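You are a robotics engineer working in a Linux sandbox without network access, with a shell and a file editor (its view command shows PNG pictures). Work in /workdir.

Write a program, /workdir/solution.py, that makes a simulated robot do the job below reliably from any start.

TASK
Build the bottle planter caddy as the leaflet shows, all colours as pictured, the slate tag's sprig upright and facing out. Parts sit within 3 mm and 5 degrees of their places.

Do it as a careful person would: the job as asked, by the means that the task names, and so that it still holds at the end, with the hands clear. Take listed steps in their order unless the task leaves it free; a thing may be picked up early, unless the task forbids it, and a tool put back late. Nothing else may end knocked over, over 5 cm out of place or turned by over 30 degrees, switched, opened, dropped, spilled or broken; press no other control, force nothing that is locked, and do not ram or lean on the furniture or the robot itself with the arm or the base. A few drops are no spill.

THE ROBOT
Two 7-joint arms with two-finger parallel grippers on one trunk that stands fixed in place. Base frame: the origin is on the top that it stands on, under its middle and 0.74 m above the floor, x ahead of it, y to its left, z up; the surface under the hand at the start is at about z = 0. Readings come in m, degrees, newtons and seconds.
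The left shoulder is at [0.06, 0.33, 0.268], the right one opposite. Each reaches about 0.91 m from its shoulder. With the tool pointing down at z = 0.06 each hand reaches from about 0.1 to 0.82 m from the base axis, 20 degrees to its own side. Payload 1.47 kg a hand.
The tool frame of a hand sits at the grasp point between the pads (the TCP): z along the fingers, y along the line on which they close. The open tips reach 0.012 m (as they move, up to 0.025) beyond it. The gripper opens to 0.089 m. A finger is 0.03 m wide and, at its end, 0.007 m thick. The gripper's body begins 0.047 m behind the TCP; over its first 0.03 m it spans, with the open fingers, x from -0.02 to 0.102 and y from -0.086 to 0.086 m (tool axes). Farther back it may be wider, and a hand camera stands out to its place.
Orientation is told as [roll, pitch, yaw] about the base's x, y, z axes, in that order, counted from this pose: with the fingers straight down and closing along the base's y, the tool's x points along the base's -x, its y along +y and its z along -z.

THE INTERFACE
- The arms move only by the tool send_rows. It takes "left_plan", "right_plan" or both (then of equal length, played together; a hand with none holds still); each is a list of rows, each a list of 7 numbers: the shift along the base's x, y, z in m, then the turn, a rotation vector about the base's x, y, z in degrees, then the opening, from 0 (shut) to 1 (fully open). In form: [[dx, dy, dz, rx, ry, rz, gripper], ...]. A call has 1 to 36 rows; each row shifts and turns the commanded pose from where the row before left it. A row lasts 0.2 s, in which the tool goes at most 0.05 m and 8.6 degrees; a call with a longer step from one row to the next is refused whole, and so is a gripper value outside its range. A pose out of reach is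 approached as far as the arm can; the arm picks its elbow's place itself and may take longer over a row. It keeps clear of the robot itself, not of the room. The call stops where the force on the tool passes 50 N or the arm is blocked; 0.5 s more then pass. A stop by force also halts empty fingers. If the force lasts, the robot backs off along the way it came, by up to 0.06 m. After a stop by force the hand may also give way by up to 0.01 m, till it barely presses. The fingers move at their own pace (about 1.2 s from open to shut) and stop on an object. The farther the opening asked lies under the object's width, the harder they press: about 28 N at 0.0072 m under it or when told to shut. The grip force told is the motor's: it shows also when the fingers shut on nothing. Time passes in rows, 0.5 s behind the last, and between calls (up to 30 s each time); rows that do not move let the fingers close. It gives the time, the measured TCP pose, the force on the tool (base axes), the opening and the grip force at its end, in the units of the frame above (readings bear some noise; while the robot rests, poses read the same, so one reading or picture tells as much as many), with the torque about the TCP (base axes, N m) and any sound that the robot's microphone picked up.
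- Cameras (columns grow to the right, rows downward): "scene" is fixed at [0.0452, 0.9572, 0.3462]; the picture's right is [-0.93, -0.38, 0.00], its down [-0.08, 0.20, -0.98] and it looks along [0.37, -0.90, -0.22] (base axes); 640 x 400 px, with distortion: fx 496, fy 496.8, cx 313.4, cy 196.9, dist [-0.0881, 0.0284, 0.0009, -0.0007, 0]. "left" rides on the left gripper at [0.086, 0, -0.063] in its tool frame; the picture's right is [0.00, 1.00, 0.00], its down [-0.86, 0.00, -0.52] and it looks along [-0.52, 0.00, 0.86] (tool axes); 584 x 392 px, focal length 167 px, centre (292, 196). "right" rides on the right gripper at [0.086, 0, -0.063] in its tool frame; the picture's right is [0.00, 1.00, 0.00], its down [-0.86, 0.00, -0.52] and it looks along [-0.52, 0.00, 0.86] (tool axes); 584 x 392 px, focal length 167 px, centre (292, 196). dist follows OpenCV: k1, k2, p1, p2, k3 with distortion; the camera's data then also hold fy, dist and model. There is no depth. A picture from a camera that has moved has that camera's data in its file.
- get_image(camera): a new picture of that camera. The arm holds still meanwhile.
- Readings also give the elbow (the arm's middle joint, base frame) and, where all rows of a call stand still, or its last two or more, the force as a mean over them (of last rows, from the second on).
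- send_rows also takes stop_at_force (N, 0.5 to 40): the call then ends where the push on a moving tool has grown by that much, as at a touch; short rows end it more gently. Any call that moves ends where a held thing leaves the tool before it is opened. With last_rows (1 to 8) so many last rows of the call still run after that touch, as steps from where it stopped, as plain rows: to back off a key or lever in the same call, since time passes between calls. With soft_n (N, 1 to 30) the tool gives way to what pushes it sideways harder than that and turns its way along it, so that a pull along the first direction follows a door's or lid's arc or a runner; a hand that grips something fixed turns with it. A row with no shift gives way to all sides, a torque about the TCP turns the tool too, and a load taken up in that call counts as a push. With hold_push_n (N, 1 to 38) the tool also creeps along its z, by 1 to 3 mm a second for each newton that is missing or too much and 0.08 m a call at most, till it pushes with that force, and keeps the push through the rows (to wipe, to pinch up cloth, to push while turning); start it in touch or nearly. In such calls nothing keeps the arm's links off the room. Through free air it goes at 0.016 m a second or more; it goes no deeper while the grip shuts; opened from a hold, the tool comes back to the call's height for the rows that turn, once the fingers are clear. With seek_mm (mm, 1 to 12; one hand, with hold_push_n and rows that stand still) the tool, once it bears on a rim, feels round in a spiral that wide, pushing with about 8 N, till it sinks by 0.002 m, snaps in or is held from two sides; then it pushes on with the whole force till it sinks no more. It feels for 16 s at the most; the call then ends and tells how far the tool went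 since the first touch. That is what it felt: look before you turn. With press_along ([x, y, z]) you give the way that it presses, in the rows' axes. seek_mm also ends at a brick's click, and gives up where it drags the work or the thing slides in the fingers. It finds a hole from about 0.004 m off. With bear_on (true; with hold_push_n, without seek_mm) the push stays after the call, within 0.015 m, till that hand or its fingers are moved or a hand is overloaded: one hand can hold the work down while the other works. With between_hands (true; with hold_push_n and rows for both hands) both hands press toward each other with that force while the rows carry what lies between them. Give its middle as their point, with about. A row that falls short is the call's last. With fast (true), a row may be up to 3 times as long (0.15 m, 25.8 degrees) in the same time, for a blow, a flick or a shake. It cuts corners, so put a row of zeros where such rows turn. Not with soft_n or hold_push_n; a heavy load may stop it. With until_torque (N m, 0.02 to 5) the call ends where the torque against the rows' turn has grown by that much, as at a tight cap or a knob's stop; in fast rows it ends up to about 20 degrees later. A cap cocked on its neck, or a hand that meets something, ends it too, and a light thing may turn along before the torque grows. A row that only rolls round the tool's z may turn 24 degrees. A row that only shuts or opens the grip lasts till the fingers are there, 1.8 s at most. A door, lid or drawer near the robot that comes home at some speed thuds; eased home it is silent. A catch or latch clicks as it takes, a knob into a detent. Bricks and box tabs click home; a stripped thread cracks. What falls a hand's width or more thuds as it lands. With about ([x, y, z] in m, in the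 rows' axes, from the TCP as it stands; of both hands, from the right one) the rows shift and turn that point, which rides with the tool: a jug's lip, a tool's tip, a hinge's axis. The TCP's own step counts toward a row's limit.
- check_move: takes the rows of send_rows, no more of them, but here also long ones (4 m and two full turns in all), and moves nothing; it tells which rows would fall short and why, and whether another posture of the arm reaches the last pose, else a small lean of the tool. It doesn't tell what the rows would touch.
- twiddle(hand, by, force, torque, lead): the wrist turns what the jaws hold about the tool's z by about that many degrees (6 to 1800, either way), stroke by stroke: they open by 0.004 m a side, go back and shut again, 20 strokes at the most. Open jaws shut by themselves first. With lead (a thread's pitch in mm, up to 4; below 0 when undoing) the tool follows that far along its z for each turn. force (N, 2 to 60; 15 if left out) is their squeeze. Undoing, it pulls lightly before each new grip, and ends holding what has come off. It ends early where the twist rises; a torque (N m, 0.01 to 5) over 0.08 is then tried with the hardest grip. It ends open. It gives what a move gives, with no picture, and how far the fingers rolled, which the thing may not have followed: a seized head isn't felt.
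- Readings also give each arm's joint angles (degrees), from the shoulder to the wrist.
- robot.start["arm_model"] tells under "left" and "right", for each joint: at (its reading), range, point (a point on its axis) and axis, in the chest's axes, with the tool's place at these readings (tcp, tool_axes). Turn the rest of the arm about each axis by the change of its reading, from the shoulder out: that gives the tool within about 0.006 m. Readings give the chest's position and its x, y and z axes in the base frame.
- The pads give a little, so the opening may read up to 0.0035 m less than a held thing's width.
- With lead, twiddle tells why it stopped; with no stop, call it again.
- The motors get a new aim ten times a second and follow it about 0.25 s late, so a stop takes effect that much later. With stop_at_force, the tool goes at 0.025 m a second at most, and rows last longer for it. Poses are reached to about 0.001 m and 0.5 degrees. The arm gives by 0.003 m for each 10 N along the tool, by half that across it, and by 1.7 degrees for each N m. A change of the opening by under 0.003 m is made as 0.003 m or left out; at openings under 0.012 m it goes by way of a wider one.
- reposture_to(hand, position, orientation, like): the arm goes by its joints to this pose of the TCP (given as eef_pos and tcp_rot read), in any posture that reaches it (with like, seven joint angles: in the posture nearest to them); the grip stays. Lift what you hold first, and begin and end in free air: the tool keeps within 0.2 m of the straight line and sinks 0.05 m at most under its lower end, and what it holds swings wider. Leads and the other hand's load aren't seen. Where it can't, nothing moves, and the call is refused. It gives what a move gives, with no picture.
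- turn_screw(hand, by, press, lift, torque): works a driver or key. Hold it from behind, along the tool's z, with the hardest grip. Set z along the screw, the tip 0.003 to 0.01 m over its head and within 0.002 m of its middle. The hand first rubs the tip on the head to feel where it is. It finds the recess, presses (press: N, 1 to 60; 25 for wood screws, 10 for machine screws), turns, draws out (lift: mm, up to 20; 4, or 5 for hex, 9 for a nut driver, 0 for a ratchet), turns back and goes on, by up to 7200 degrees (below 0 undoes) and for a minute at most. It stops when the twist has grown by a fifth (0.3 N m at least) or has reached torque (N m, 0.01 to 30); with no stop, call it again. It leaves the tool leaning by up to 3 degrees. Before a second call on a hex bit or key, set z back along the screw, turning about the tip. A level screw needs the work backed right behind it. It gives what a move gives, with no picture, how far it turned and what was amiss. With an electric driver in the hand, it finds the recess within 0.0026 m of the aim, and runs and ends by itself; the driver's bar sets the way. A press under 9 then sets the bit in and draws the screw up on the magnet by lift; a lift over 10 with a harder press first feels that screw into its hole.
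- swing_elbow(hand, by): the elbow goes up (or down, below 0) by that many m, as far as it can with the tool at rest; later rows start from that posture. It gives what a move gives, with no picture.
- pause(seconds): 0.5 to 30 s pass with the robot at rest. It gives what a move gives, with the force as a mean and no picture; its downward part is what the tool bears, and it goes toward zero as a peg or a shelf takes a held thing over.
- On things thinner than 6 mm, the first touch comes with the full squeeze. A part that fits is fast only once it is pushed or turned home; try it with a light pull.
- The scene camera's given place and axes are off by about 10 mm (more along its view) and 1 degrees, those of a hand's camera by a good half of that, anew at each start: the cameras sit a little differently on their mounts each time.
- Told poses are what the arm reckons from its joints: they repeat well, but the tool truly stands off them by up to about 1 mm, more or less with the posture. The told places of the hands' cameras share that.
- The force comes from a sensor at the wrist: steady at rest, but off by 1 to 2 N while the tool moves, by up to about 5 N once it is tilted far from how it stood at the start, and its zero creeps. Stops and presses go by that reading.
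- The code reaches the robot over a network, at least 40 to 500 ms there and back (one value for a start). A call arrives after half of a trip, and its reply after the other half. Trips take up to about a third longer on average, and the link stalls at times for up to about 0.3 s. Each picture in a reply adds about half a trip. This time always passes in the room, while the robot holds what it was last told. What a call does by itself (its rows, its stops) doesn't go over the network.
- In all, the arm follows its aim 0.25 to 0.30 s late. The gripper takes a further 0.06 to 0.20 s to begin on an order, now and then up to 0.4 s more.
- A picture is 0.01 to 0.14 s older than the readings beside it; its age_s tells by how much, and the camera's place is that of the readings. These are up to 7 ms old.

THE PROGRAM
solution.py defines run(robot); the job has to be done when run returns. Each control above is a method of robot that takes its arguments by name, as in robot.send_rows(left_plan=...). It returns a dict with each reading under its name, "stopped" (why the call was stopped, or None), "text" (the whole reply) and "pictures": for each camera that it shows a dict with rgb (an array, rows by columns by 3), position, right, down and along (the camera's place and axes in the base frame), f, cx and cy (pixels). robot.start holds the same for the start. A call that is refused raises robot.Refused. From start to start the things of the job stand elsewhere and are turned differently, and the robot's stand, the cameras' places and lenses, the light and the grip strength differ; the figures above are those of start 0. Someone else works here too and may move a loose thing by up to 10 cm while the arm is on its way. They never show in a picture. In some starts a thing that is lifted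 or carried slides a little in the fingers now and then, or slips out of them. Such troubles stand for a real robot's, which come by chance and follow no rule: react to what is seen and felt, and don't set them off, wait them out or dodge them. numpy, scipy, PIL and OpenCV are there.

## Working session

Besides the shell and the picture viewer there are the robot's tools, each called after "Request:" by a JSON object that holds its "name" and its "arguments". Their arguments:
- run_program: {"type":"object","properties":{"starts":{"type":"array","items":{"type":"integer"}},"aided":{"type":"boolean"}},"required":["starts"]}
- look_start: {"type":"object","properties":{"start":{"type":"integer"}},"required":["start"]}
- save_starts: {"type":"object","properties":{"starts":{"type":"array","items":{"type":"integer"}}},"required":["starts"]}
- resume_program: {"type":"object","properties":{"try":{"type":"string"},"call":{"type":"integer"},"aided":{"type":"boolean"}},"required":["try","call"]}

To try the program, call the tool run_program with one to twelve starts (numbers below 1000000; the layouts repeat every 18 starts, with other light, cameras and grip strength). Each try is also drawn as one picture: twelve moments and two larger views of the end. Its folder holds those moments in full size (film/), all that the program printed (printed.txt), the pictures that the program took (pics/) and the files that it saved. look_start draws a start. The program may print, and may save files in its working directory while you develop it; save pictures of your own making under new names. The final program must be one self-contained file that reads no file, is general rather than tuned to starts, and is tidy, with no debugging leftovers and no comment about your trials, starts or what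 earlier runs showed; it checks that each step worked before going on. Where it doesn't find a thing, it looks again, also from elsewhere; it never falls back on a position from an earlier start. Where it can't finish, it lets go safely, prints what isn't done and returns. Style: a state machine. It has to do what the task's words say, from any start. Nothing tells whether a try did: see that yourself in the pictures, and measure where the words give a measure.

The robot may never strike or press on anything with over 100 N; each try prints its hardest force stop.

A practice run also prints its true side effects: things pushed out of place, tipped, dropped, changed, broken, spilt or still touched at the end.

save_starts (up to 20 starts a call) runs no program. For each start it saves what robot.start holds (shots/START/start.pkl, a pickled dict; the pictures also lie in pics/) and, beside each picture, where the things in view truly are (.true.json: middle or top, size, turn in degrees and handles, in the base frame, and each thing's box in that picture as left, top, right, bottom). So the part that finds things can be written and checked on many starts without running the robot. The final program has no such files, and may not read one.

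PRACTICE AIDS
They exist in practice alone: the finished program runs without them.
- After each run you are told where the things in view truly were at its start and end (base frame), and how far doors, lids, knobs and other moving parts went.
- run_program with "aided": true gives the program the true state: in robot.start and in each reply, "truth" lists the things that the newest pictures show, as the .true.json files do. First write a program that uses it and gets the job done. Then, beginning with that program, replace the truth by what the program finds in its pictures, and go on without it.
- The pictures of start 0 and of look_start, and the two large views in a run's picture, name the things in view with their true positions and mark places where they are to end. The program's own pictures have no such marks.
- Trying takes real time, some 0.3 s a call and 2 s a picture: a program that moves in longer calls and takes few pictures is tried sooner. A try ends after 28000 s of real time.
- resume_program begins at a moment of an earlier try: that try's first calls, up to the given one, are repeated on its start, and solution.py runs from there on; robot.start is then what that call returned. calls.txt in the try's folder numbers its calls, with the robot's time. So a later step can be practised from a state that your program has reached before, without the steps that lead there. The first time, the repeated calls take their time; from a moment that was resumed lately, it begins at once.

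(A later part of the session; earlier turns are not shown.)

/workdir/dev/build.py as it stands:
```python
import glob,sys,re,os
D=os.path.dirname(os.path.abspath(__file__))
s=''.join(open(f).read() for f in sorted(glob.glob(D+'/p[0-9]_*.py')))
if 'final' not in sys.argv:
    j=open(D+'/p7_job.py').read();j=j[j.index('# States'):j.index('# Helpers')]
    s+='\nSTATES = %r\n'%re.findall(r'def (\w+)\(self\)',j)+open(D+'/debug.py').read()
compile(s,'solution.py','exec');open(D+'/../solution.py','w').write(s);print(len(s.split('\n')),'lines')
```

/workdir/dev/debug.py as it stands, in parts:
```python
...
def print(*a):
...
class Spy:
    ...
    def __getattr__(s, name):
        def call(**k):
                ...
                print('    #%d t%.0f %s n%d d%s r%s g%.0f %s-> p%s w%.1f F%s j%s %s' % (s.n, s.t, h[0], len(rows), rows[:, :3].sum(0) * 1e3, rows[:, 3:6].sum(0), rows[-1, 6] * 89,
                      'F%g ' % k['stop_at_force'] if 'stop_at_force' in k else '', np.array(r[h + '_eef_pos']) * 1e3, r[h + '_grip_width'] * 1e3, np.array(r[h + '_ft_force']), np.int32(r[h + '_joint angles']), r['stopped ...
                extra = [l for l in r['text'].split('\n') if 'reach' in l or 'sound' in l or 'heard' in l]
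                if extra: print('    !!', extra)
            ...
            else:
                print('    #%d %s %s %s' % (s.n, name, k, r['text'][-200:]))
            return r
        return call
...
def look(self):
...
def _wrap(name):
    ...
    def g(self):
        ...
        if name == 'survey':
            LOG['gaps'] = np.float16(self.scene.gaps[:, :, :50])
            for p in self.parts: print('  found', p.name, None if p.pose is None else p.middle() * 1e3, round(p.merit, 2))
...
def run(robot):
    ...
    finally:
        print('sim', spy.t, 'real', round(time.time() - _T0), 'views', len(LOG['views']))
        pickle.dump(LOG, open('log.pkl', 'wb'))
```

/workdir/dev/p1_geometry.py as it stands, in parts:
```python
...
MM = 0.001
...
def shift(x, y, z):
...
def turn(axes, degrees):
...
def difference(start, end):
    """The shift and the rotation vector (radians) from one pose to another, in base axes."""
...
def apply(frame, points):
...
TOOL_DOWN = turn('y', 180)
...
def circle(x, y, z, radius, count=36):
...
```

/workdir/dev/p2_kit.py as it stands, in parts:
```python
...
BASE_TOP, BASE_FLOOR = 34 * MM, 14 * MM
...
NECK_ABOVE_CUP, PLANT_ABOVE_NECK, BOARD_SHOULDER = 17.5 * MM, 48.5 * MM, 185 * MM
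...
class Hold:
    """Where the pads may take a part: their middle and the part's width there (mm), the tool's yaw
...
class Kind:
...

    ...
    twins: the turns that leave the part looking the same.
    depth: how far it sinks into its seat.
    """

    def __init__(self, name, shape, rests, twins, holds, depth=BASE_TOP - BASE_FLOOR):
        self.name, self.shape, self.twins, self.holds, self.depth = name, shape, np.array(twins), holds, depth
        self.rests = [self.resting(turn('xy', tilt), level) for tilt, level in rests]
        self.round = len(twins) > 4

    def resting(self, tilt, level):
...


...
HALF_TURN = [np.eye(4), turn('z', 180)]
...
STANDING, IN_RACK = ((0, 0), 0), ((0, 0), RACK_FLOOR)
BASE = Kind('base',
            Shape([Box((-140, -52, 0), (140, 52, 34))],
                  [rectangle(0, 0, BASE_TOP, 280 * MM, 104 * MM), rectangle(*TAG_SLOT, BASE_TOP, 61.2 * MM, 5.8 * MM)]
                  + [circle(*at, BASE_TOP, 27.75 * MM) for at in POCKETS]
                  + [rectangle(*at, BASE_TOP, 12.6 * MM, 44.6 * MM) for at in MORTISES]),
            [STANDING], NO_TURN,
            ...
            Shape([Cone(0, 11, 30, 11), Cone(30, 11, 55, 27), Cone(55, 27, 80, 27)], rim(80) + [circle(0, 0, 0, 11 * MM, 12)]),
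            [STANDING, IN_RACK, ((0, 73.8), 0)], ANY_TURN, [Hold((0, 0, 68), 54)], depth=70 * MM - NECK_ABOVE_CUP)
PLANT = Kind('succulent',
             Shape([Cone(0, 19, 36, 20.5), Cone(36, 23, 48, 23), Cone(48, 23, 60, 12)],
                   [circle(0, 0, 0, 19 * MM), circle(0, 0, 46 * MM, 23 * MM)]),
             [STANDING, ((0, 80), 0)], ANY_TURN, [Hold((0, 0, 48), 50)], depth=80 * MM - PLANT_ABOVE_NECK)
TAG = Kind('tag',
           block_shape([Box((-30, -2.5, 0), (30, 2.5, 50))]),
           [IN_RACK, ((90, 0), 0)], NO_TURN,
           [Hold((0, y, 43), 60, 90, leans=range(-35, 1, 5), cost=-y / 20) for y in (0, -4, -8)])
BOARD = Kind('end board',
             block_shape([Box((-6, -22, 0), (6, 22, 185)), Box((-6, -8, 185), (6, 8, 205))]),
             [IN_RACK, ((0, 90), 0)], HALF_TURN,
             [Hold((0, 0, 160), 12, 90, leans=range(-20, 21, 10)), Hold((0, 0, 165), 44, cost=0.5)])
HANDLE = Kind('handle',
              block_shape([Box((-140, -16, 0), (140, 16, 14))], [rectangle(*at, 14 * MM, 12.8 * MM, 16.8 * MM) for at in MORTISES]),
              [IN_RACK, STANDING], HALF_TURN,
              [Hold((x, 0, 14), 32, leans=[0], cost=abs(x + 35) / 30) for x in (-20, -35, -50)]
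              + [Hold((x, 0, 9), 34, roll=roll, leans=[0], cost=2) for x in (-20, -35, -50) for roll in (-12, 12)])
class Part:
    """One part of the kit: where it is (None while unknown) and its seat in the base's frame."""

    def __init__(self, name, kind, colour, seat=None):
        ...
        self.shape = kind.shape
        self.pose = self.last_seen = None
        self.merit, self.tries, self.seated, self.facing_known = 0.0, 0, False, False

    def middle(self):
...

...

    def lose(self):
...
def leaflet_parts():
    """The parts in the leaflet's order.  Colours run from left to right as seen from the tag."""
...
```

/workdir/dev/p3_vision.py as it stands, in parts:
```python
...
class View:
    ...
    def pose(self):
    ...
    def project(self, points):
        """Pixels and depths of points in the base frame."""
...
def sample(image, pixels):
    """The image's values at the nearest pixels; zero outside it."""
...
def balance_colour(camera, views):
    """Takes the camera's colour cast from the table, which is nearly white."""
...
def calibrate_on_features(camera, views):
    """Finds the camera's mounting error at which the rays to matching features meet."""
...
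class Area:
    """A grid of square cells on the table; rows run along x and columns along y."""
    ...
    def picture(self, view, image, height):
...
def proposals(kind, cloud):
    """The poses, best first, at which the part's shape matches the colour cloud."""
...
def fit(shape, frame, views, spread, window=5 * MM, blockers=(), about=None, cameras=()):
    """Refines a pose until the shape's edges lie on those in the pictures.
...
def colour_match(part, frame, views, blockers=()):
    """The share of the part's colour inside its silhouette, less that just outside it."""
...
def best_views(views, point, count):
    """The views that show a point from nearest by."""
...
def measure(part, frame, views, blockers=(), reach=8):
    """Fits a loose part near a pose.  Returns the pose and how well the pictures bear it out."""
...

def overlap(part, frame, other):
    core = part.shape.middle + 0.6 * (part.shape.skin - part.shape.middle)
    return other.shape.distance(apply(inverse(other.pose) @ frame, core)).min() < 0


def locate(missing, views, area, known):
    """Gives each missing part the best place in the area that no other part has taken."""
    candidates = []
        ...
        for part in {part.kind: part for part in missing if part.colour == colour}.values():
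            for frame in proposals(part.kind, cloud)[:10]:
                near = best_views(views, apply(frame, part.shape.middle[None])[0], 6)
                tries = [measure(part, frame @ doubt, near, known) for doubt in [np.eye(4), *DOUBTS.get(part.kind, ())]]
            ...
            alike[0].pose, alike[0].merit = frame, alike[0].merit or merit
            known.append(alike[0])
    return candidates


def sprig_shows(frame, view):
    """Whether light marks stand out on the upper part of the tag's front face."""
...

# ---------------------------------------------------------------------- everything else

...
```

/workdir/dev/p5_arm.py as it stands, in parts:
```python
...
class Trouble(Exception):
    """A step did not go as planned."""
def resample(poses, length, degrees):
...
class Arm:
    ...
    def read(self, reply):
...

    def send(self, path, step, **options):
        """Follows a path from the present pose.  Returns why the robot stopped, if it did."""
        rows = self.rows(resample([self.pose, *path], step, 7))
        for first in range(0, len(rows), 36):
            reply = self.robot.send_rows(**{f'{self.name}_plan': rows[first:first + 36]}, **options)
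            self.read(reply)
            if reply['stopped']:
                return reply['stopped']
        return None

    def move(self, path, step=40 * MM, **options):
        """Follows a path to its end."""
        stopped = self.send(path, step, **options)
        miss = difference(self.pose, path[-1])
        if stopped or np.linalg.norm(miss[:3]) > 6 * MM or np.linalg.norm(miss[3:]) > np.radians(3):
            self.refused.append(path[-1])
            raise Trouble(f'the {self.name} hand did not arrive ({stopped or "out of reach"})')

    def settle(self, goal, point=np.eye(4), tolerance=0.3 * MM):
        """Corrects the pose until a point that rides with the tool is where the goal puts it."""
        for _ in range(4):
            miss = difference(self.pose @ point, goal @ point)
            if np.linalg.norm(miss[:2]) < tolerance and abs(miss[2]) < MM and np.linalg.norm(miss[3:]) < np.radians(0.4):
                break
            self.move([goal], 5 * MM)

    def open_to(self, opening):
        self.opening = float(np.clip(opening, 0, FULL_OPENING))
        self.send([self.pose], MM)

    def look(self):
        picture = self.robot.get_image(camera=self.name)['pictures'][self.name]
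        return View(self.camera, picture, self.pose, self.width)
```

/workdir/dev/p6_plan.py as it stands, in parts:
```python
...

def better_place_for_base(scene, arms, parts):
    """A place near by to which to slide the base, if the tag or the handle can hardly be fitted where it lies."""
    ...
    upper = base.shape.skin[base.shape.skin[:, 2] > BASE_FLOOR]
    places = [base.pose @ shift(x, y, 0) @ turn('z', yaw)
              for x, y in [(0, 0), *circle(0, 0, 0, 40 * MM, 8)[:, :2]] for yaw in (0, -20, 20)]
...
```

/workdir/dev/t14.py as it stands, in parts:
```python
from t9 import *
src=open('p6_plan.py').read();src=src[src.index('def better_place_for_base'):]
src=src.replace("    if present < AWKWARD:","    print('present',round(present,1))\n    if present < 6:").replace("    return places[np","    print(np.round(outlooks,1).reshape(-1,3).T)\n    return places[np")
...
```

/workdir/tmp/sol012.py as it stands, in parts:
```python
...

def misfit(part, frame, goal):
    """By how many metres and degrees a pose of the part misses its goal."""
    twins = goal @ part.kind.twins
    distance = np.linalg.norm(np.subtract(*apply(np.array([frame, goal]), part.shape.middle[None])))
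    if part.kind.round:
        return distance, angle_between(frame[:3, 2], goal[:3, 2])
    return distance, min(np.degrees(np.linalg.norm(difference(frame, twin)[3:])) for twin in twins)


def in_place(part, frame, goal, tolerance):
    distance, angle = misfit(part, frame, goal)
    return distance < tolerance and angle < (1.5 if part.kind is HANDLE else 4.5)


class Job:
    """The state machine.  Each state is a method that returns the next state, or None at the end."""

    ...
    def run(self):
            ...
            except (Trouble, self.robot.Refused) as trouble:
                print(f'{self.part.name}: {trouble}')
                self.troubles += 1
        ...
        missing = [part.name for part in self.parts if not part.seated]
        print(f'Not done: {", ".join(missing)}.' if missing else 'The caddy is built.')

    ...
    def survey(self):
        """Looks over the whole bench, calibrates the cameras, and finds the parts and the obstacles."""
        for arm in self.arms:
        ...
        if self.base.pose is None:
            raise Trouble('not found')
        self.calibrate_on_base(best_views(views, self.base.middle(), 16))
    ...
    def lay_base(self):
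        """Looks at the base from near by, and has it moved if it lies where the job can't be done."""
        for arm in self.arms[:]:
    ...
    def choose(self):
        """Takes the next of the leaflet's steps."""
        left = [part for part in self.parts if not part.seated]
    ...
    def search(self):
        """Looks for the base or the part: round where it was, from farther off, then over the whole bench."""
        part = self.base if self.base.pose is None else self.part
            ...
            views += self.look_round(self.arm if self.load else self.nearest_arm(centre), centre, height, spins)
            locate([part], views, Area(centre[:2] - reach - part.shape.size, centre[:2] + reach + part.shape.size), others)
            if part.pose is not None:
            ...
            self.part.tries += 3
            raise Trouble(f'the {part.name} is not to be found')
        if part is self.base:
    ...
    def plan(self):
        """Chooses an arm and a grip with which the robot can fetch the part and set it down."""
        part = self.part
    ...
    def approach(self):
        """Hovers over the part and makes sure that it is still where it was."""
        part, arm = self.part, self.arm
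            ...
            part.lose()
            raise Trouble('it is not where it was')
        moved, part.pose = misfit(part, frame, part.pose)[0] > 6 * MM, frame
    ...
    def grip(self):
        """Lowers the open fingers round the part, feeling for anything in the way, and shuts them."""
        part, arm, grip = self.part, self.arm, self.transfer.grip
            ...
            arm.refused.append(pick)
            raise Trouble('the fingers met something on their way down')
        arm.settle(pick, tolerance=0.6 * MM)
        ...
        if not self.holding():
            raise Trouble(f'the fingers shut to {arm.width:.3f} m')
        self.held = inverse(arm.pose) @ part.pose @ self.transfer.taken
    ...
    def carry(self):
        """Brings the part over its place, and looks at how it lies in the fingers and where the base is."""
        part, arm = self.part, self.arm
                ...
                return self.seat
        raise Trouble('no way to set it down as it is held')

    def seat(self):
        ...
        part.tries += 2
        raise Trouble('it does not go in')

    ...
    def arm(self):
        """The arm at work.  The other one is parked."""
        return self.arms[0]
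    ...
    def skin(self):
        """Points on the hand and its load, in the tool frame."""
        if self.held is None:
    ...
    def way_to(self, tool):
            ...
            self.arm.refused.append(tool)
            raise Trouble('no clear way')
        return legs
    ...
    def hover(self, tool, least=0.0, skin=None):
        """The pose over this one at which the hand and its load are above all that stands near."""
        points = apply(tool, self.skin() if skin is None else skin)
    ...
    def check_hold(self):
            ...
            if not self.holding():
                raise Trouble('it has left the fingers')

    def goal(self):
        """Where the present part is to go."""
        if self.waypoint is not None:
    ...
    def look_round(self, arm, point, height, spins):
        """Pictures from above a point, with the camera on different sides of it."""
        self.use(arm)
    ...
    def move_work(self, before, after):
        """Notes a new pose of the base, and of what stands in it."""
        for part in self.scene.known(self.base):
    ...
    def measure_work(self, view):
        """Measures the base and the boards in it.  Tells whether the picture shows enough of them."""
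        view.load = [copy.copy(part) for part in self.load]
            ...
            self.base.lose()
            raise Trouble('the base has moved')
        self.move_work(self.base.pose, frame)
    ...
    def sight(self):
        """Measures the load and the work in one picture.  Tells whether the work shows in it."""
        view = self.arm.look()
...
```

```bash
cd /workdir/dev; cp -r ../dev ../tmp/dev_bak1; python3 - <<'E'
s=open('p6_plan.py').read()
old=s[s.index("    places = [base.pose @ shift(x, y, 0)"):]
s=s.replace(old,'''    options = [(present - 2, None)]
    for (x, y), yaw in itertools.product([(0, 0), *circle(0, 0, 0, 40 * MM, 8)[:, :2]], (0, -20, 20)):
        frame = base.pose @ shift(x, y, 0) @ turn('z', yaw)
        if scene.gap(apply(frame, upper), base).min() > 10 * MM:
            options.append((outlook(frame) + abs(yaw) / 25, frame))
    return min(options, key=lambda option: option[0])[1]


''')
open('p6_plan.py','w').write(s)

s=open('p5_arm.py').read()
old=s[s.index("    def send(self, path"):s.index("    def open_to")]
s=s.replace(old,'''    def send(self, path, step, **options):
        """Follows a path from the present pose.  Returns why the robot stopped, if it did."""
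        rows = self.rows(resample([self.pose, *path], step, 7))
        for first in range(0, len(rows), 36):
            reply = self.robot.send_rows(**{f'{self.name}_plan': rows[first:first + 36]}, **options)
            self.read(reply)
            if reply['stopped']:
                return reply['stopped']
        return None

    def move(self, path, step=40 * MM, **options):
        """Follows a path to its end."""
        stopped = self.send(path, step, **options)
        miss = difference(self.pose, path[-1])
        if stopped or np.linalg.norm(miss[:3]) > 6 * MM or np.linalg.norm(miss[3:]) > np.radians(3):
            self.refused.append(path[-1])
            raise Trouble(f'the {self.name} hand did not arrive ({stopped or "out of reach"})')

    def swing_to(self, station):
        self.move(self.sweep(self.station, station))
        self.straighten()

    def straighten(self):
        """Brings the elbow back into the arm's upright plane, in steps so small that the tool hardly stirs."""
        for _ in range(8):
            if abs(self.joints[2]) < 18:
                break
            x, y, _ = self.wrists(self.pose[None])[0] - self.shoulder
            like = self.joints.copy()
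            like[[0, 2]] += np.clip(np.array([-self.side * np.degrees(np.arctan2(y, x)), 0]) - like[[0, 2]], -25, 25)
            orientation = Rotation.from_matrix((self.pose @ TOOL_DOWN)[:3, :3]).as_euler('xyz', degrees=True)
            try:
                self.read(self.robot.reposture_to(hand=self.name, position=self.pose[:3, 3].tolist(),
                                                  orientation=orientation.tolist(), like=like.tolist()))
            except self.robot.Refused:
                break

    def settle(self, goal, point=np.eye(4), tolerance=0.35 * MM):
        """Corrects the pose, short of any touch, until a point that rides with the tool is where the goal puts it."""
        for _ in range(4):
            miss = difference(self.pose @ point, goal @ point)
            if np.linalg.norm(miss[:2]) < tolerance and abs(miss[2]) < 1.5 * MM and np.linalg.norm(miss[3:]) < np.radians(0.4):
                break
            overshoot = 0.35 * miss[:3] * (np.linalg.norm(miss[:2]) < 1.2 * MM)
            if self.send([shift(*-overshoot) @ goal], 4 * MM, stop_at_force=5):
                break

    def press(self, force):
        """Pushes straight down for a while, and gives way to the sides."""
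        self.read(self.robot.send_rows(**{f'{self.name}_plan': self.rows([self.pose] * 12)},
                                       hold_push_n=force, press_along=[0, 0, -1], soft_n=1))

''')
open('p5_arm.py','w').write(s)

s=open('p2_kit.py').read()
s=s.replace('''    depth: how far it sinks into its seat.
    """

    def __init__(self, name, shape, rests, twins, holds, depth=BASE_TOP - BASE_FLOOR):
        self.name, self.shape, self.twins, self.holds, self.depth = name, shape, np.array(twins), holds, depth
''','''    depth: how far it sinks into its seat.
    funnel: whether that seat is a cone in which it has to centre itself.
    """

    def __init__(self, name, shape, rests, twins, holds, depth=BASE_TOP - BASE_FLOOR, funnel=False):
        self.name, self.shape, self.twins, self.holds = name, shape, np.array(twins), holds
        self.depth, self.funnel = depth, funnel
''')
s=s.replace("ANY_TURN, [Hold((0, 0, 68), 54)], depth=70 * MM - NECK_ABOVE_CUP)","ANY_TURN, [Hold((0, 0, 68), 54)],\n            depth=70 * MM - NECK_ABOVE_CUP, funnel=True)")
s=s.replace("ANY_TURN, [Hold((0, 0, 48), 50)], depth=80 * MM - PLANT_ABOVE_NECK)","ANY_TURN, [Hold((0, 0, 48), 50)],\n             depth=80 * MM - PLANT_ABOVE_NECK, funnel=True)")
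s=s.replace("[IN_RACK, ((0, 90), 0)], HALF_TURN,","[IN_RACK, STANDING, ((0, 90), 0)], HALF_TURN,")
s=s.replace('''    """One part of the kit: where it is (None while unknown) and its seat in the base's frame."""''','''    """One part of the kit: where it is (None while unknown), where it first stood, and its seat in the base's frame."""''')
s=s.replace("self.pose = self.last_seen = None","self.pose = self.last_seen = self.origin = None")
open('p2_kit.py','w').write(s)
E
grep -n "colour_match\|check " ../runs/012_*/log.txt | grep -v "#" | awk '{print $(NF-5),$(NF-4),$(NF-1),$NF}' | sed 's/\[//' | awk '{k=($2 ~ /^[0-9.]+$/ || $2=="")?$1:$2; s[k]=s[k]" "$3"/"$4} END{for(k in s) print k,s[k]}'
```

```text
tag  0.85/0.23 0.96/0.53 0.95/0.59 0.93/0.59 0.9/0.46
board  0.86/0.73 0.73/0.72 0.89/0.74 0.93/0.63 0.45/0.49 0.96/0.62 0.81/0.71 0.94/0.61 0.71/0.57 0.89/0.56
cup  0.78/0.24 0.77/0.31 0.69/0.28 0.85/0.29 0.79/0.23 0.78/0.27 0.64/0.24 0.66/0.39 0.62/0.35 0.71/0.23 0.64/0.28 0.71/0.34 0.8/0.32 0.74/0.35 0.67/0.35 0.77/0.28 0.72/0.25 0.67/0.46 0.71/0.18 0.67/0.26 0.63/0.35
neck  0.88/0.47 0.63/0.37 0.8/0.4 0.75/0.44 0.92/0.35 0.76/0.26 0.77/0.45 0.76/0.46 0.75/0.32 0.88/0.36 0.89/0.23 0.82/0.32 0.9/0.39 0.73/0.41 0.82/0.33 0.87/0.53 0.81/0.45 0.85/0.43 0.83/0.36 0.63/0.4 0.68/0.28
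handle  0.75/0.74 0.86/0.75 0.24/0.61 0.84/0.67 0.73/0.64
succulent  0.62/0.51 0.68/0.6 0.57/0.4 0.52/0.48 0.52/0.34 0.47/0.51 0.45/0.53 0.5/0.43 0.48/0.56 0.37/0.52 0.6/0.53 0.49/0.57 0.54/0.46 0.58/0.42 0.43/0.55 0.63/0.76 0.54/0.65 0.48/0.5 0.5/0.55 0.51/0.54
```

```bash
cd /workdir/dev; python3 - <<'E'
s=open('p2_kit.py').read()
s=s.replace("[IN_RACK, STANDING, ((0, 90), 0)], HALF_TURN,","[IN_RACK, ((0, 90), 0)], HALF_TURN,")
s=s.replace("self.merit, self.tries, self.seated, self.facing_known = 0.0, 0, False, False","self.merit, self.tries, self.seated = 0.0, 0, False")
open('p2_kit.py','w').write(s)

s=open('p3_vision.py').read()
old=s[s.index("def sprig_shows"):s.index("# ---------------------------------------------------------------------- everything else")]
s=s.replace(old,'''def turn_to_sprig(frame, view):
    """The tag's pose with the sprig upright on its front.  If none shows, the front is the hidden face."""
    reverse, overturn = (shift(*TAG.shape.middle) @ turn(axis, 180) @ shift(*-TAG.shape.middle) for axis in 'zy')
    if (view.eye - frame[:3, 3]) @ frame[:3, 1] > 0:
        frame = frame @ reverse
    poses = [frame] if frame[2, 2] > 0.9 else [frame, frame @ overturn]
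    upper_face = np.mgrid[-16:17, -2.5:-2:1, 28:45].reshape(3, -1).T * MM
    shades = [np.log(sample(view.smooth, view.project(apply(option, upper_face))[0]).mean(1) + 1e-3) for option in poses]
    contrasts = np.ptp(np.percentile(shades, (15, 85), axis=1), axis=0)
    return poses[contrasts.argmax()] if contrasts.max() > 0.5 else frame @ reverse


def confirmed(part, views):
    """Whether the pictures show the part, with its colour, at its supposed pose."""
    frame, support = fit(part.shape, part.pose, views, (2, 2, 1, 3, 3, 1))
    print('  check', part.name, len(views), np.round(np.multiply(misfit(part, frame, part.pose), (1000, 1)), 1), round(support, 2), round(colour_match(part, frame, views), 2))
    if part.kind is PLANT:
        return colour_match(part, part.pose, views) > 0.2
    return support > 0.5 and colour_match(part, frame, views) > 0.1 and in_place(part, frame, part.pose, 3.5 * MM)


''')
s=s.replace('''def overlap(part, frame, other):''','''def misfit(part, frame, goal):
    """By how many metres and degrees a pose of the part misses its goal."""
    distance = np.linalg.norm(np.subtract(*apply(np.array([frame, goal]), part.shape.middle[None])))
    if part.kind.round:
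        return distance, angle_between(frame[:3, 2], goal[:3, 2])
    return distance, min(np.degrees(np.linalg.norm(difference(frame, twin)[3:])) for twin in goal @ part.kind.twins)


def in_place(part, frame, goal, tolerance):
    distance, angle = misfit(part, frame, goal)
    return distance < tolerance and angle < (1.5 if part.kind is HANDLE else 4.5)


def overlap(part, frame, other):''')
s=s.replace('''            for frame in proposals(part.kind, cloud)[:10]:
''','''            for frame in proposals(part.kind, cloud)[:10] + list(hints):
''')
s=s.replace('''def locate(missing, views, area, known):
    """Gives each missing part the best place in the area that no other part has taken."""''','''def locate(missing, views, area, known, hints=()):
    """Gives each missing part the best place, in the area or among the hints, that no other part has taken."""''')
s=s.replace('''            known.append(alike[0])
    return candidates
''','''            known.append(alike[0])
''')
s=s.replace("    return other.shape.distance(apply(inverse(other.pose) @ frame, core)).min() < 0","    return not other.seated and other.shape.distance(apply(inverse(other.pose) @ frame, core)).min() < 0")
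open('p3_vision.py','w').write(s)

s=open('p6_plan.py').read()
s=s.replace('''def better_place_for_base(''','''def halfway_place(scene, arms, part, goal):
    """A vacant place at which to stand the part and take it anew, when no one grip serves; None if there is none."""
    places = [other.origin for other in scene.parts[1:] if other.origin is not None
              and (other.kind is part.kind or part.kind.round and other.kind.round and abs(other.origin[2, 3]) < 4 * MM)]
    options = [(np.inf, None)]
    for place in places:
        if not in_place(part, part.pose, place, 10 * MM) and not any(overlap(part, place, other) for other in scene.known(part)):
            legs = [transfers(scene, arms, part, *ends) for ends in ((part.pose, place), (place, goal))]
            options.append((legs[0][0].cost + legs[1][0].cost if all(legs) else np.inf, place))
    return min(options, key=lambda option: option[0])[1]


def better_place_for_base(''')
open('p6_plan.py','w').write(s)
E
cat > p7_job.py <<'E'
# -------------------------------------------------------------------------------- the job

SURVEY_HEIGHT = 0.35
SURVEY_ARCS = {'left': ((0.27, -60, 100, 7), (0.52, 90, -50, 11)), 'right': ((0.27, -40, 70, 6), (0.52, 60, -15, 7))}
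SEARCHES = ((0.2, 0.23, (60, 180, 300)), (0.4, 0.33, (240, 120)))
FOLDED, PARKED = 0.29, 0.42
SLIDES = np.arange(0, 22, 3) * MM
PECKS = np.array([(0, 0), (1, 0), (-1, 0), (0, 1), (0, -1), (1, 1), (-1, -1), (1, -1), (-1, 1),
                  (2, 0), (-2, 0), (0, 2), (0, -2)]) * 1.1 * MM
MOST_TRIES, MOST_TROUBLES = 8, 30


class Job:
    """The state machine.  Each state is a method that returns the next state, or None at the end."""

    def __init__(self, robot):
        self.robot = robot
        self.arms = [Arm(robot, 'left'), Arm(robot, 'right')]
        self.parts = leaflet_parts()
        self.base = self.part = self.parts[0]
        self.scene = Scene(self.parts, [arm.shoulder[:2] for arm in self.arms])
        self.transfer = None
        self.source = None      # where the part in hand was taken from
        self.waypoint = None    # where it is to go instead of its seat
        self.gripped = None     # its pose in the tool frame when it was taken
        self.held = None        # and its pose there now
        self.setbacks = 0       # the troubles since it was taken

    def run(self):
        state, troubles = self.survey, 0
        while state:
            try:
                state = state()
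            except (Trouble, self.robot.Refused) as trouble:
                print(f'{self.part.name}: {trouble}')
                troubles += 1
                state = None if state == self.finish else self.recover if troubles < MOST_TROUBLES else self.finish
        missing = [part.name for part in self.parts if not part.seated]
        print(f'Not done: {", ".join(missing)}.' if missing else 'The caddy is built.')

    # States

    def survey(self):
        """Looks over the whole bench, calibrates the cameras, and finds the parts and the obstacles."""
        for arm in self.arms:
            arm.move([lifted(arm.pose, max(SURVEY_HEIGHT - arm.pose[2, 3], MM))])
        self.park(self.arms[1])
        views = self.look_over_bench()
        for arm in self.arms:
            own = [view for view in views if view.camera is arm.camera]
            balance_colour(arm.camera, own)
            calibrate_on_features(arm.camera, own)
        locate([self.base], views, Area(*BENCH), [])
        if self.base.pose is None:
            self.base.tries += 4
            raise Trouble('not found')
        self.calibrate_on_base(best_views(views, self.base.middle(), 16))
        locate(self.parts[1:], views, Area(*BENCH), [self.base])
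        for part in self.scene.known():
            if part.kind is TAG and part.pose[0, 1] < 0:
                part.pose = part.pose @ turn('z', 180)
            part.origin = part.pose if part.pose[2, 2] > 0.99 else None
        self.scene.map_the_rest(views)
        return self.lay_base

    def lay_base(self):
        """Looks at the base from near by, and has it moved if it lies where the job can't be done."""
        for arm in self.arms[:]:
            if np.linalg.norm(self.base.middle() - arm.shoulder) < 0.7:
                self.calibrate_on_base(self.look_round(arm, self.base.middle(), 0.14, (45, 135, 225, 315)))
        self.waypoint = better_place_for_base(self.scene, self.arms, self.parts)
        self.base.seated = self.waypoint is None
        return self.choose

    def choose(self):
        """Takes the next of the leaflet's steps."""
        self.part = next((part for part in self.parts if not part.seated), self.part)
        if self.part.seated or self.part.tries >= MOST_TRIES:
            return self.finish
        return self.search if self.base.pose is None or self.part.pose is None else self.plan

    def search(self):
        """Looks for the base or the part: round where it was, from farther off, then over the whole bench."""
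        part = self.base if self.base.pose is None else self.part
        others = [other for other in self.scene.known(*self.load) if not (other.seated and part is self.base)]
        hints = [] if part is self.base else [self.base.pose @ part.seat]
        views = []
        for reach, height, spins in SEARCHES if part.last_seen is not None else ():
            centre = apply(part.last_seen, part.shape.middle[None])[0]
            views += self.look_round(self.arm if self.load else self.nearest_arm(centre), centre, height, spins)
            locate([part], views, Area(centre[:2] - reach - part.shape.size, centre[:2] + reach + part.shape.size), others, hints)
            if part.pose is not None:
                break
        if part.pose is None and not self.load:
            locate([part], self.look_over_bench(), Area(*BENCH), others, hints)
        if part.pose is None:
            self.part.tries += 3
            raise Trouble(f'the {part.name} is not to be found')
        if part is self.base:
            self.move_work(part.last_seen, part.pose)
        return self.carry if self.load else self.choose

    def plan(self):
        """Chooses an arm and a grip with which the robot can fetch the part and set it down."""
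        part = self.part
        for _ in range(12):
            options = transfers(self.scene, self.arms, part, part.pose, self.goal())
            if not options:
                break
            self.transfer = options[0]
            self.use(self.transfer.arm)
            if all(self.arm.can_follow(legs) for legs in self.rehearsals()):
                return self.approach
        if part is self.base:
            part.seated, self.waypoint = True, None
            return self.choose
        part.tries += 1
        self.waypoint = halfway_place(self.scene, self.arms, part, self.goal()) if self.waypoint is None else None
        raise Trouble('no one grip serves to fetch it and set it down')

    def approach(self):
        """Hovers over the part and makes sure that it is still where it was."""
        part, arm = self.part, self.arm
        arm.opening = FULL_OPENING
        self.travel(self.hover(self.pick_pose()))
        view = arm.look()
        frame, merit = measure(part, part.pose, [view], self.scene.known(part), reach=4)
        print('  seen', part.name, round(merit, 2), round(part.merit, 2), np.round(difference(part.pose, frame)[:3] * 1000, 1))
        if merit < 0.35 * part.merit:
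            part.lose()
            raise Trouble('it is not where it was')
        expected, part.pose = part.pose, turn_to_sprig(frame, view) if part.kind is TAG else frame
        distance, angle = misfit(part, part.pose, expected)
        if distance > 6 * MM or angle > 15:
            part.tries += 1
            return self.choose
        return self.grip

    def grip(self):
        """Lowers the open fingers round the part, feeling for anything in the way, and shuts them."""
        part, arm, grip = self.part, self.arm, self.transfer.grip
        part.tries += 1
        pick = self.pick_pose()
        lead = shift(*0.03 * unit(UP - pick[2, 1] * pick[:3, 1])) @ pick
        arm.opening = grip.opening
        arm.move([lifted(lead, max(arm.pose[2, 3] - lead[2, 3] - 0.01, 0))], 5 * MM)
        if arm.send([lead, pick], 4 * MM, stop_at_force=5) and arm.pose[2, 3] > pick[2, 3] + 3 * MM:
            arm.refused.append(pick)
            raise Trouble('the fingers met something on their way down')
        arm.settle(pick, tolerance=0.7 * MM)
        arm.open_to(grip.width - 12 * MM)
        if not self.holding():
            raise Trouble(f'the fingers shut to {arm.width:.3f} m')
        self.source, self.setbacks = part.pose, 0
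        held = inverse(arm.pose) @ part.pose @ self.transfer.taken
        if part is self.base:
            self.held = held
            return self.slide_base
        held[1, 3] -= apply(held, part.shape.middle[None] * (1, 1, 0))[0, 1]
        frame = fit(part.shape, arm.pose @ held, [arm.look()], (2, 0.4, 2, 0.3, 1.5, 0.3), 4 * MM, about=arm.pose)[0]
        self.held = self.gripped = inverse(arm.pose) @ frame
        self.rise()
        return self.carry

    def slide_base(self):
        """Slides the base over the bench, held by the wood between two of its pockets."""
        arm, base = self.arm, self.base
        arm.send([self.waypoint @ inverse(self.held)], 4 * MM, stop_at_force=25)
        base.pose, base.seated, self.waypoint = arm.pose @ self.held, True, None
        self.let_go()
        self.calibrate_on_base(self.look_round(arm, base.middle(), 0.14, (90, 180, 270)))
        return self.choose

    def carry(self):
        """Brings the part over its place, and looks at how it lies in the fingers and where the base is."""
        part, arm = self.part, self.arm
        for _ in range(8):
            places = self.goal() @ part.kind.twins @ inverse(self.held)
            costs = pose_costs(self.scene, arm, places, self.transfer.grip.width + RELEASE_PLAY, part)
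            costs += np.abs(arm.stations(places)[:, 3] - arm.station[3]) / 500
            if np.isinf(costs.min()):
                break
            self.transfer.placed = part.kind.twins[costs.argmin()]
            over = self.hover(self.place_pose(), part.kind.depth)
            if arm.can_follow(self.way_to(over) + [[over, self.place_pose()]]):
                self.travel(over)
                if not self.sight() and self.waypoint is None:
                    aside = self.base.pose[:3, 1] * np.sign((arm.shoulder - over[:3, 3]) @ self.base.pose[:3, 1])
                    self.travel(shift(*0.06 * aside + 0.02 * UP) @ over)
                    self.sight()
                    self.travel(over)
                return self.seat
        raise Trouble('no way to set it down as it is held')

    def seat(self):
        """Lowers the part into its place by touch.  Where it lands on the rim, tries again a little to one side."""
        part, arm, depth = self.part, self.arm, self.part.kind.depth
        arm.settle(lifted(self.place_pose(), self.height()), self.held, tolerance=1.5 * MM)
        if arm.send([lifted(self.place_pose(), depth + 6 * MM)], 4 * MM, stop_at_force=4):
            arm.move([lifted(arm.pose, 6 * MM)], 3 * MM)
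        for along, across in PECKS:
            self.sight()
            closing = arm.pose[:3, 1]
            place = shift(*along * np.cross(closing, UP) + across * closing) @ self.place_pose()
            arm.settle(lifted(place, self.height()), self.held)
            arm.send([lifted(place, -3 * MM)], MM, stop_at_force=3)
            self.check_hold()
            if self.height() < depth - 3 * MM:
                arm.press(4)
            self.check_hold()
            self.measure_load(arm.look())
            print('  seated?', np.round(np.multiply(misfit(part, part.pose, self.goal()), (1000, 1)), 1), round(self.height() * 1000, 1))
            if in_place(part, part.pose, self.goal(), depth / 2):
                return self.release
            arm.move([lifted(arm.pose, max(depth - self.height(), 0) + 5 * MM)], 3 * MM)
        raise Trouble('it does not go in')

    def release(self):
        """Lets go and draws back."""
        self.part.pose = self.goal() @ self.transfer.placed
        self.let_go()
        if self.waypoint is None:
            return self.verify
        self.waypoint = None
        return self.choose

    def verify(self):
        """Checks that the part sits in its place, from several sides if the first look leaves a doubt."""
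        part = self.part
        if not (confirmed(part, [self.arm.look()]) or confirmed(part, self.look_round(self.arm, part.middle(), 0.2, (90, 180, 270)))):
            part.lose()
            raise Trouble('it does not sit in its place')
        part.seated = True
        return self.choose

    def recover(self):
        """Draws the hand back after any trouble.  With the part still in hand it tries again, then puts it back."""
        if self.load and self.part is not self.base and self.holding() and self.setbacks < 5:
            self.setbacks += 1
            if self.setbacks > 2:
                self.waypoint = self.source
            self.rise()
            return self.search if self.base.pose is None else self.carry
        if self.load:
            self.put_down()
        self.let_go()
        return self.choose if self.base.merit or self.base.tries >= MOST_TRIES else self.survey

    def finish(self):
        """Leaves the hands empty and clear of the work."""
        if self.load:
            self.put_down()
            self.let_go()
        self.park(self.arm)

    # Helpers

    @property
    def arm(self):
        """The arm at work.  The other one is parked."""
        return self.arms[0]

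    @property
    def load(self):
        return () if self.held is None else (self.part,)

    def use(self, arm):
        if arm is not self.arm:
            self.park(self.arm)
            self.arms.reverse()
            arm.swing_to((FOLDED, *arm.station[1:]))

    def nearest_arm(self, point):
        return min(self.arms, key=lambda arm: np.linalg.norm(point - arm.shoulder) + 0.1 * (arm is not self.arm))

    def park(self, arm):
        """Swings the folded arm to its own side, then stretches it so that its elbow leaves the middle free."""
        station = np.array([FOLDED, 85 * arm.side, 0.38, 180, 0, 0])
        legs = route(self.scene, arm, arm.station, station, hand_skin(arm.opening))
        if legs is not None:
            arm.follow(legs)
            arm.swing_to((PARKED, *station[1:]))

    def skin(self):
        """Points on the hand and its load, in the tool frame."""
        if self.held is None:
            return hand_skin(FULL_OPENING)
        return np.vstack([hand_skin(self.transfer.grip.opening), apply(self.held, self.part.shape.skin)])

    def way_to(self, tool):
        legs = route(self.scene, self.arm, self.arm.station, self.arm.stations(tool[None])[0], self.skin(), *self.load)
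        if legs is None:
            self.arm.refused.append(tool)
            raise Trouble('no clear way')
        return legs

    def travel(self, tool):
        self.arm.follow(self.way_to(tool), 40 * MM if self.held is None else 30 * MM)
        self.check_hold()

    def hover(self, tool, least=0.0):
        """The pose over this one at which the hand and its load are above all that stands near."""
        points = apply(tool, self.skin())
        start = max(least + 15 * MM, self.scene.ceiling() + 15 * MM - points[:, 2].min())
        for height in start + np.arange(0, 0.25, 5 * MM):
            if self.scene.gap(points + height * UP, *self.load).min() > 12 * MM and (
                    self.held is not None or points[:, 2].min() + height > self.part.top() + 25 * MM):
                break
        return self.arm.within_reach(lifted(tool, height)[None])[0]

    def rise(self):
        """Lifts the load clear of its place."""
        self.arm.move([self.hover(self.arm.pose, self.part.kind.depth)], 10 * MM)
        self.check_hold()

    def put_down(self):
        """Lowers whatever the hand still holds till it touches, and gives the part up as lost."""
        if self.holding():
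            self.arm.send([lifted(self.arm.pose, -self.arm.pose[2, 3])], 4 * MM, stop_at_force=4)
        self.part.pose, self.waypoint = self.arm.pose @ self.held, None
        self.part.lose()

    def let_go(self):
        """Opens the fingers a little and lifts them above the part."""
        arm = self.arm
        if self.transfer and arm.opening < self.transfer.grip.width:
            arm.open_to(self.transfer.grip.width + RELEASE_PLAY)
        self.held = None
        points = apply(arm.pose, hand_skin(arm.opening))
        top = max(TALLEST_LOOSE, self.part.top() if self.part.pose is not None else 0)
        arm.move(arm.within_reach(lifted(arm.pose, max(top + 0.03 - points[:, 2].min(), 0.01))[None]), 10 * MM)
        arm.opening = FULL_OPENING

    def holding(self):
        return -6 * MM < self.arm.width - self.transfer.grip.width < 4 * MM

    def check_hold(self):
        if self.held is not None:
            self.part.pose = self.arm.pose @ self.held
            if not self.holding():
                raise Trouble('it has left the fingers')

    def goal(self):
        """Where the present part is to go."""
        if self.waypoint is not None:
            return self.waypoint
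        if self.part.kind is HANDLE:
            left, right = (apply(part.pose, BOARD_SHOULDER * UP[None])[0] for part in self.parts if part.kind is BOARD)
            return shift(*(left + right) / 2) @ turn('z', np.degrees(np.arctan2(*(right - left)[1::-1])))
        return self.base.pose @ self.part.seat

    def pick_pose(self):
        return self.part.pose @ self.transfer.taken @ self.transfer.grip.tool

    def place_pose(self):
        return self.goal() @ self.transfer.placed @ inverse(self.held)

    def height(self):
        """How far the load is above its place."""
        return self.arm.pose[2, 3] - self.place_pose()[2, 3]

    def rehearsals(self):
        """Rough ways from where the hand is to where it will take the part, and to where it will leave it."""
        for tool in (self.pick_pose(), self.goal() @ self.transfer.placed @ self.transfer.grip.tool):
            end = self.arm.stations(tool[None])[0]
            end[2] = max(self.arm.station[2], end[2] + 0.09)
            across = self.arm.sweep(self.arm.station, end)
            yield [across, [across[-1], tool]]

    def look_over_bench(self):
        views = []
        for arm in self.arms[:]:
            self.use(arm)
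            for radius, first, last, count in SURVEY_ARCS[arm.name]:
                way = 1 if last > first else -1
                for i, azimuth in enumerate(np.linspace(first, last, count)):
                    spin = 180 - 90 * way + (-30, 0, 30, 0)[i % 4]
                    self.travel(arm.poses([(radius, azimuth, SURVEY_HEIGHT, spin, -10 * way * (i % 2), 8 - 8 * (i % 3))])[0])
                    views.append(arm.look())
        return views

    def look_round(self, arm, point, height, spins):
        """Pictures from above a point, with the camera on different sides of it."""
        self.use(arm)
        radius, azimuth = arm.stations(shift(*point)[None] @ TOOL_DOWN)[0, :2]
        views = []
        for spin in spins if arm.station[3] < 180 else spins[::-1]:
            tools = arm.within_reach(arm.poses([(max(radius, 0.24), azimuth, z, spin, 0, 0) for z in np.arange(height, 0.46, 0.02)]))
            points = apply(tools, self.skin())
            clear = (self.scene.gap(points, *self.load).min(1) > TRAVEL_GAP) & (points[..., 2].min(1) > self.scene.ceiling() + 15 * MM)
            if clear.any():
                self.travel(tools[clear.argmax()])
                views.append(arm.look())
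                views[-1].load = [copy.copy(part) for part in self.load]
        return views

    def calibrate_on_base(self, views):
        cameras = [arm.camera for arm in self.arms if any(view.camera is arm.camera for view in views)]
        self.base.pose = fit(BASE.shape, self.base.pose, views, (10, 10, 0.2, 0.05, 0.05, 5),
                             blockers=self.scene.known(self.base), cameras=cameras)[0]

    def move_work(self, before, after):
        """Notes a new pose of the base, and of what stands in it."""
        for part in self.scene.known(self.base):
            if part.seated:
                part.pose = after @ inverse(before) @ part.pose
        self.base.pose, self.base.seated = after, True

    def measure_load(self, view):
        """Measures how far the part has slid down between the fingers.  In a funnel that does not matter."""
        part, tool = self.part, self.arm.pose
        if not part.kind.funnel:
            spread = (1.5, 0.4, 2, 0.3, 4 if part.kind is HANDLE else 1.5, 0.3)
            starts = [lifted(tool @ self.gripped, -slide) for slide in SLIDES] + [tool @ self.held]
            frames, supports = zip(*[fit(part.shape, start, [view], spread, 3 * MM, about=tool) for start in starts])
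            best = np.argmax(np.nan_to_num(supports) - 4 * np.array([np.linalg.norm((frame - starts[-1])[:3, 3]) for frame in frames]))
            print('  held', part.name, np.int32(np.nan_to_num(supports) * 100), best, np.round(difference(self.gripped, inverse(tool) @ frames[best]) * ([1000] * 3 + [57.3] * 3), 1))
            self.held = inverse(tool) @ frames[best]
        part.pose = tool @ self.held

    def measure_work(self, view):
        """Measures the base and the boards in it.  Tells whether the picture shows enough of them."""
        view.load = [copy.copy(part) for part in self.load]
        frame, support = fit(BASE.shape, self.base.pose, [view], (3, 3, 0.3, 0.05, 0.05, 1), 4 * MM, self.scene.known(self.base, *self.load))
        print('  base', round(support, 2), np.round(difference(self.base.pose, frame) * ([1000] * 3 + [57.3] * 3), 1))
        if np.isnan(support):
            return False
        if support < 0.35:
            self.base.lose()
            raise Trouble('the base has moved')
        self.move_work(self.base.pose, frame)
        for board in self.parts:
            if board.kind is BOARD and board.seated and self.part.kind is HANDLE:
                frame, support = fit(board.shape, board.pose, [view], (0.3, 0.3, 0.3, 0.5, 0.5, 0.5), 3 * MM, about=board.pose)
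                print('  board', round(support, 2), np.round((apply(frame, BOARD_SHOULDER * UP[None]) - apply(board.pose, BOARD_SHOULDER * UP[None]))[0] * 1000, 1))
                board.pose = frame if support > 0.4 else board.pose
        return True

    def sight(self):
        """Measures the load and the work in one picture.  Tells whether the work shows in it."""
        view = self.arm.look()
        self.measure_load(view)
        return self.waypoint is None and self.measure_work(view)


def run(robot):
    Job(robot).run()


E
python3 - <<'E'
s=open('/workdir/dev/p5_arm.py').read()
s=s.replace('''    def swing_to(self, station):
        self.move(self.sweep(self.station, station))
        self.straighten()
''','''    def follow(self, legs, step=40 * MM):
        for leg in legs:
            self.move(leg, step)
            self.straighten()

    def swing_to(self, station):
        self.follow([self.sweep(self.station, station)])
''')
open('/workdir/dev/p5_arm.py','w').write(s)
s=open('/workdir/dev/debug.py').read()
s=s.replace("""            else:
                print('    #%d %s %s %s' % (s.n, name, k, r['text'][-200:]))""","""            else:
                h = k['hand']; print('    #%d %s %s -> p%s j%s %s' % (s.n, name, h[0], np.array(r[h + '_eef_pos']) * 1e3, np.int32(r[h + '_joint angles']), r['stopped'] or ''))""")
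s=s.replace("""'F%g ' % k['stop_at_force'] if 'stop_at_force' in k else ''""","""'F%g ' % k['stop_at_force'] if 'stop_at_force' in k else 'press ' if 'soft_n' in k else ''""")
s=s.replace("r['stopped'] or ''))\n                extra","(r['stopped'] or '').replace('the force on the tool changed by as much as was asked', 'touch')[:90]))\n                extra")
s=s.replace("LOG['gaps'] = np.float16(self.scene.gaps[:, :, :50])","LOG['gaps'] = np.float16(self.scene.gaps[:, :, :60])")
s=s.replace("""        print('sim', spy.t,""","""        import resource
        print('sim', spy.t, 'MB', resource.getrusage(0).ru_maxrss // 1024, 'cpu', round(time.process_time()),""")
open('/workdir/dev/debug.py','w').write(s)
E
python3 build.py; python3 -m pyflakes ../solution.py 2>&1 | head
```

```text
1670 lines
python3.13: No module named pyflakes
```

```bash
cd /workdir/dev; python3 - <<'E'
s=open('p3_vision.py').read()
s=s.replace("[:10] + list(hints):","[:10]:")
s=s.replace('''def locate(missing, views, area, known, hints=()):
    """Gives each missing part the best place, in the area or among the hints, that no other part has taken."""''','''def locate(missing, views, area, known):
    """Gives each missing part the best place in the area that no other part has taken."""''')
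s=s.replace("return not other.seated and other.shape","return other.shape")
s=s.replace('''def confirmed(part, views):
    """Whether the pictures show the part, with its colour, at its supposed pose."""
    frame, support = fit(part.shape, part.pose, views, (2, 2, 1, 3, 3, 1))
    print('  check', part.name, len(views), np.round(np.multiply(misfit(part, frame, part.pose), (1000, 1)), 1), round(support, 2), round(colour_match(part, frame, views), 2))
    if part.kind is PLANT:
        return colour_match(part, part.pose, views) > 0.2
    return support > 0.5 and colour_match(part, frame, views) > 0.1 and in_place(part, frame, part.pose, 3.5 * MM)
''','''def confirmed(part, goal, views):
    """Whether the pictures show the part, with its colour, at its goal."""
    frame, support = fit(part.shape, goal, views, (2, 2, 1, 3, 3, 1))
    print('  check', part.name, len(views), np.round(np.multiply(misfit(part, frame, goal), (1000, 1)), 1), round(support, 2), round(colour_match(part, frame, views), 2))
    if part.kind is PLANT:
        return colour_match(part, goal, views) > 0.2
    return support > 0.5 and colour_match(part, frame, views) > 0.1 and in_place(part, frame, goal, 3.5 * MM)
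''')
open('p3_vision.py','w').write(s)
s=open('p7_job.py').read()
s=s.replace("        hints = [] if part is self.base else [self.base.pose @ part.seat]\n","").replace(", others, hints)",", others)")
s=s.replace('''centre, height, spins)
''','''centre, height, spins)
            if part is not self.base and confirmed(part, self.goal(), views):
                part.pose, part.seated = self.goal(), True
                return self.choose
''',1)
s=s.replace('''        part = self.part
        if not (confirmed(part, [self.arm.look()]) or confirmed(part, self.look_round(self.arm, part.middle(), 0.2, (90, 180, 270)))):
            part.lose()
            raise Trouble('it does not sit in its place')
''','''        part = self.part
        if not confirmed(part, part.pose, [self.arm.look()]):
            part.lose()
            raise Trouble('it does not seem to sit in its place')
''').replace('"""Checks that the part sits in its place, from several sides if the first look leaves a doubt."""','"""Checks that the part sits in its place."""')
open('p7_job.py','w').write(s)
E
python3 build.py
```

```text
1672 lines
```

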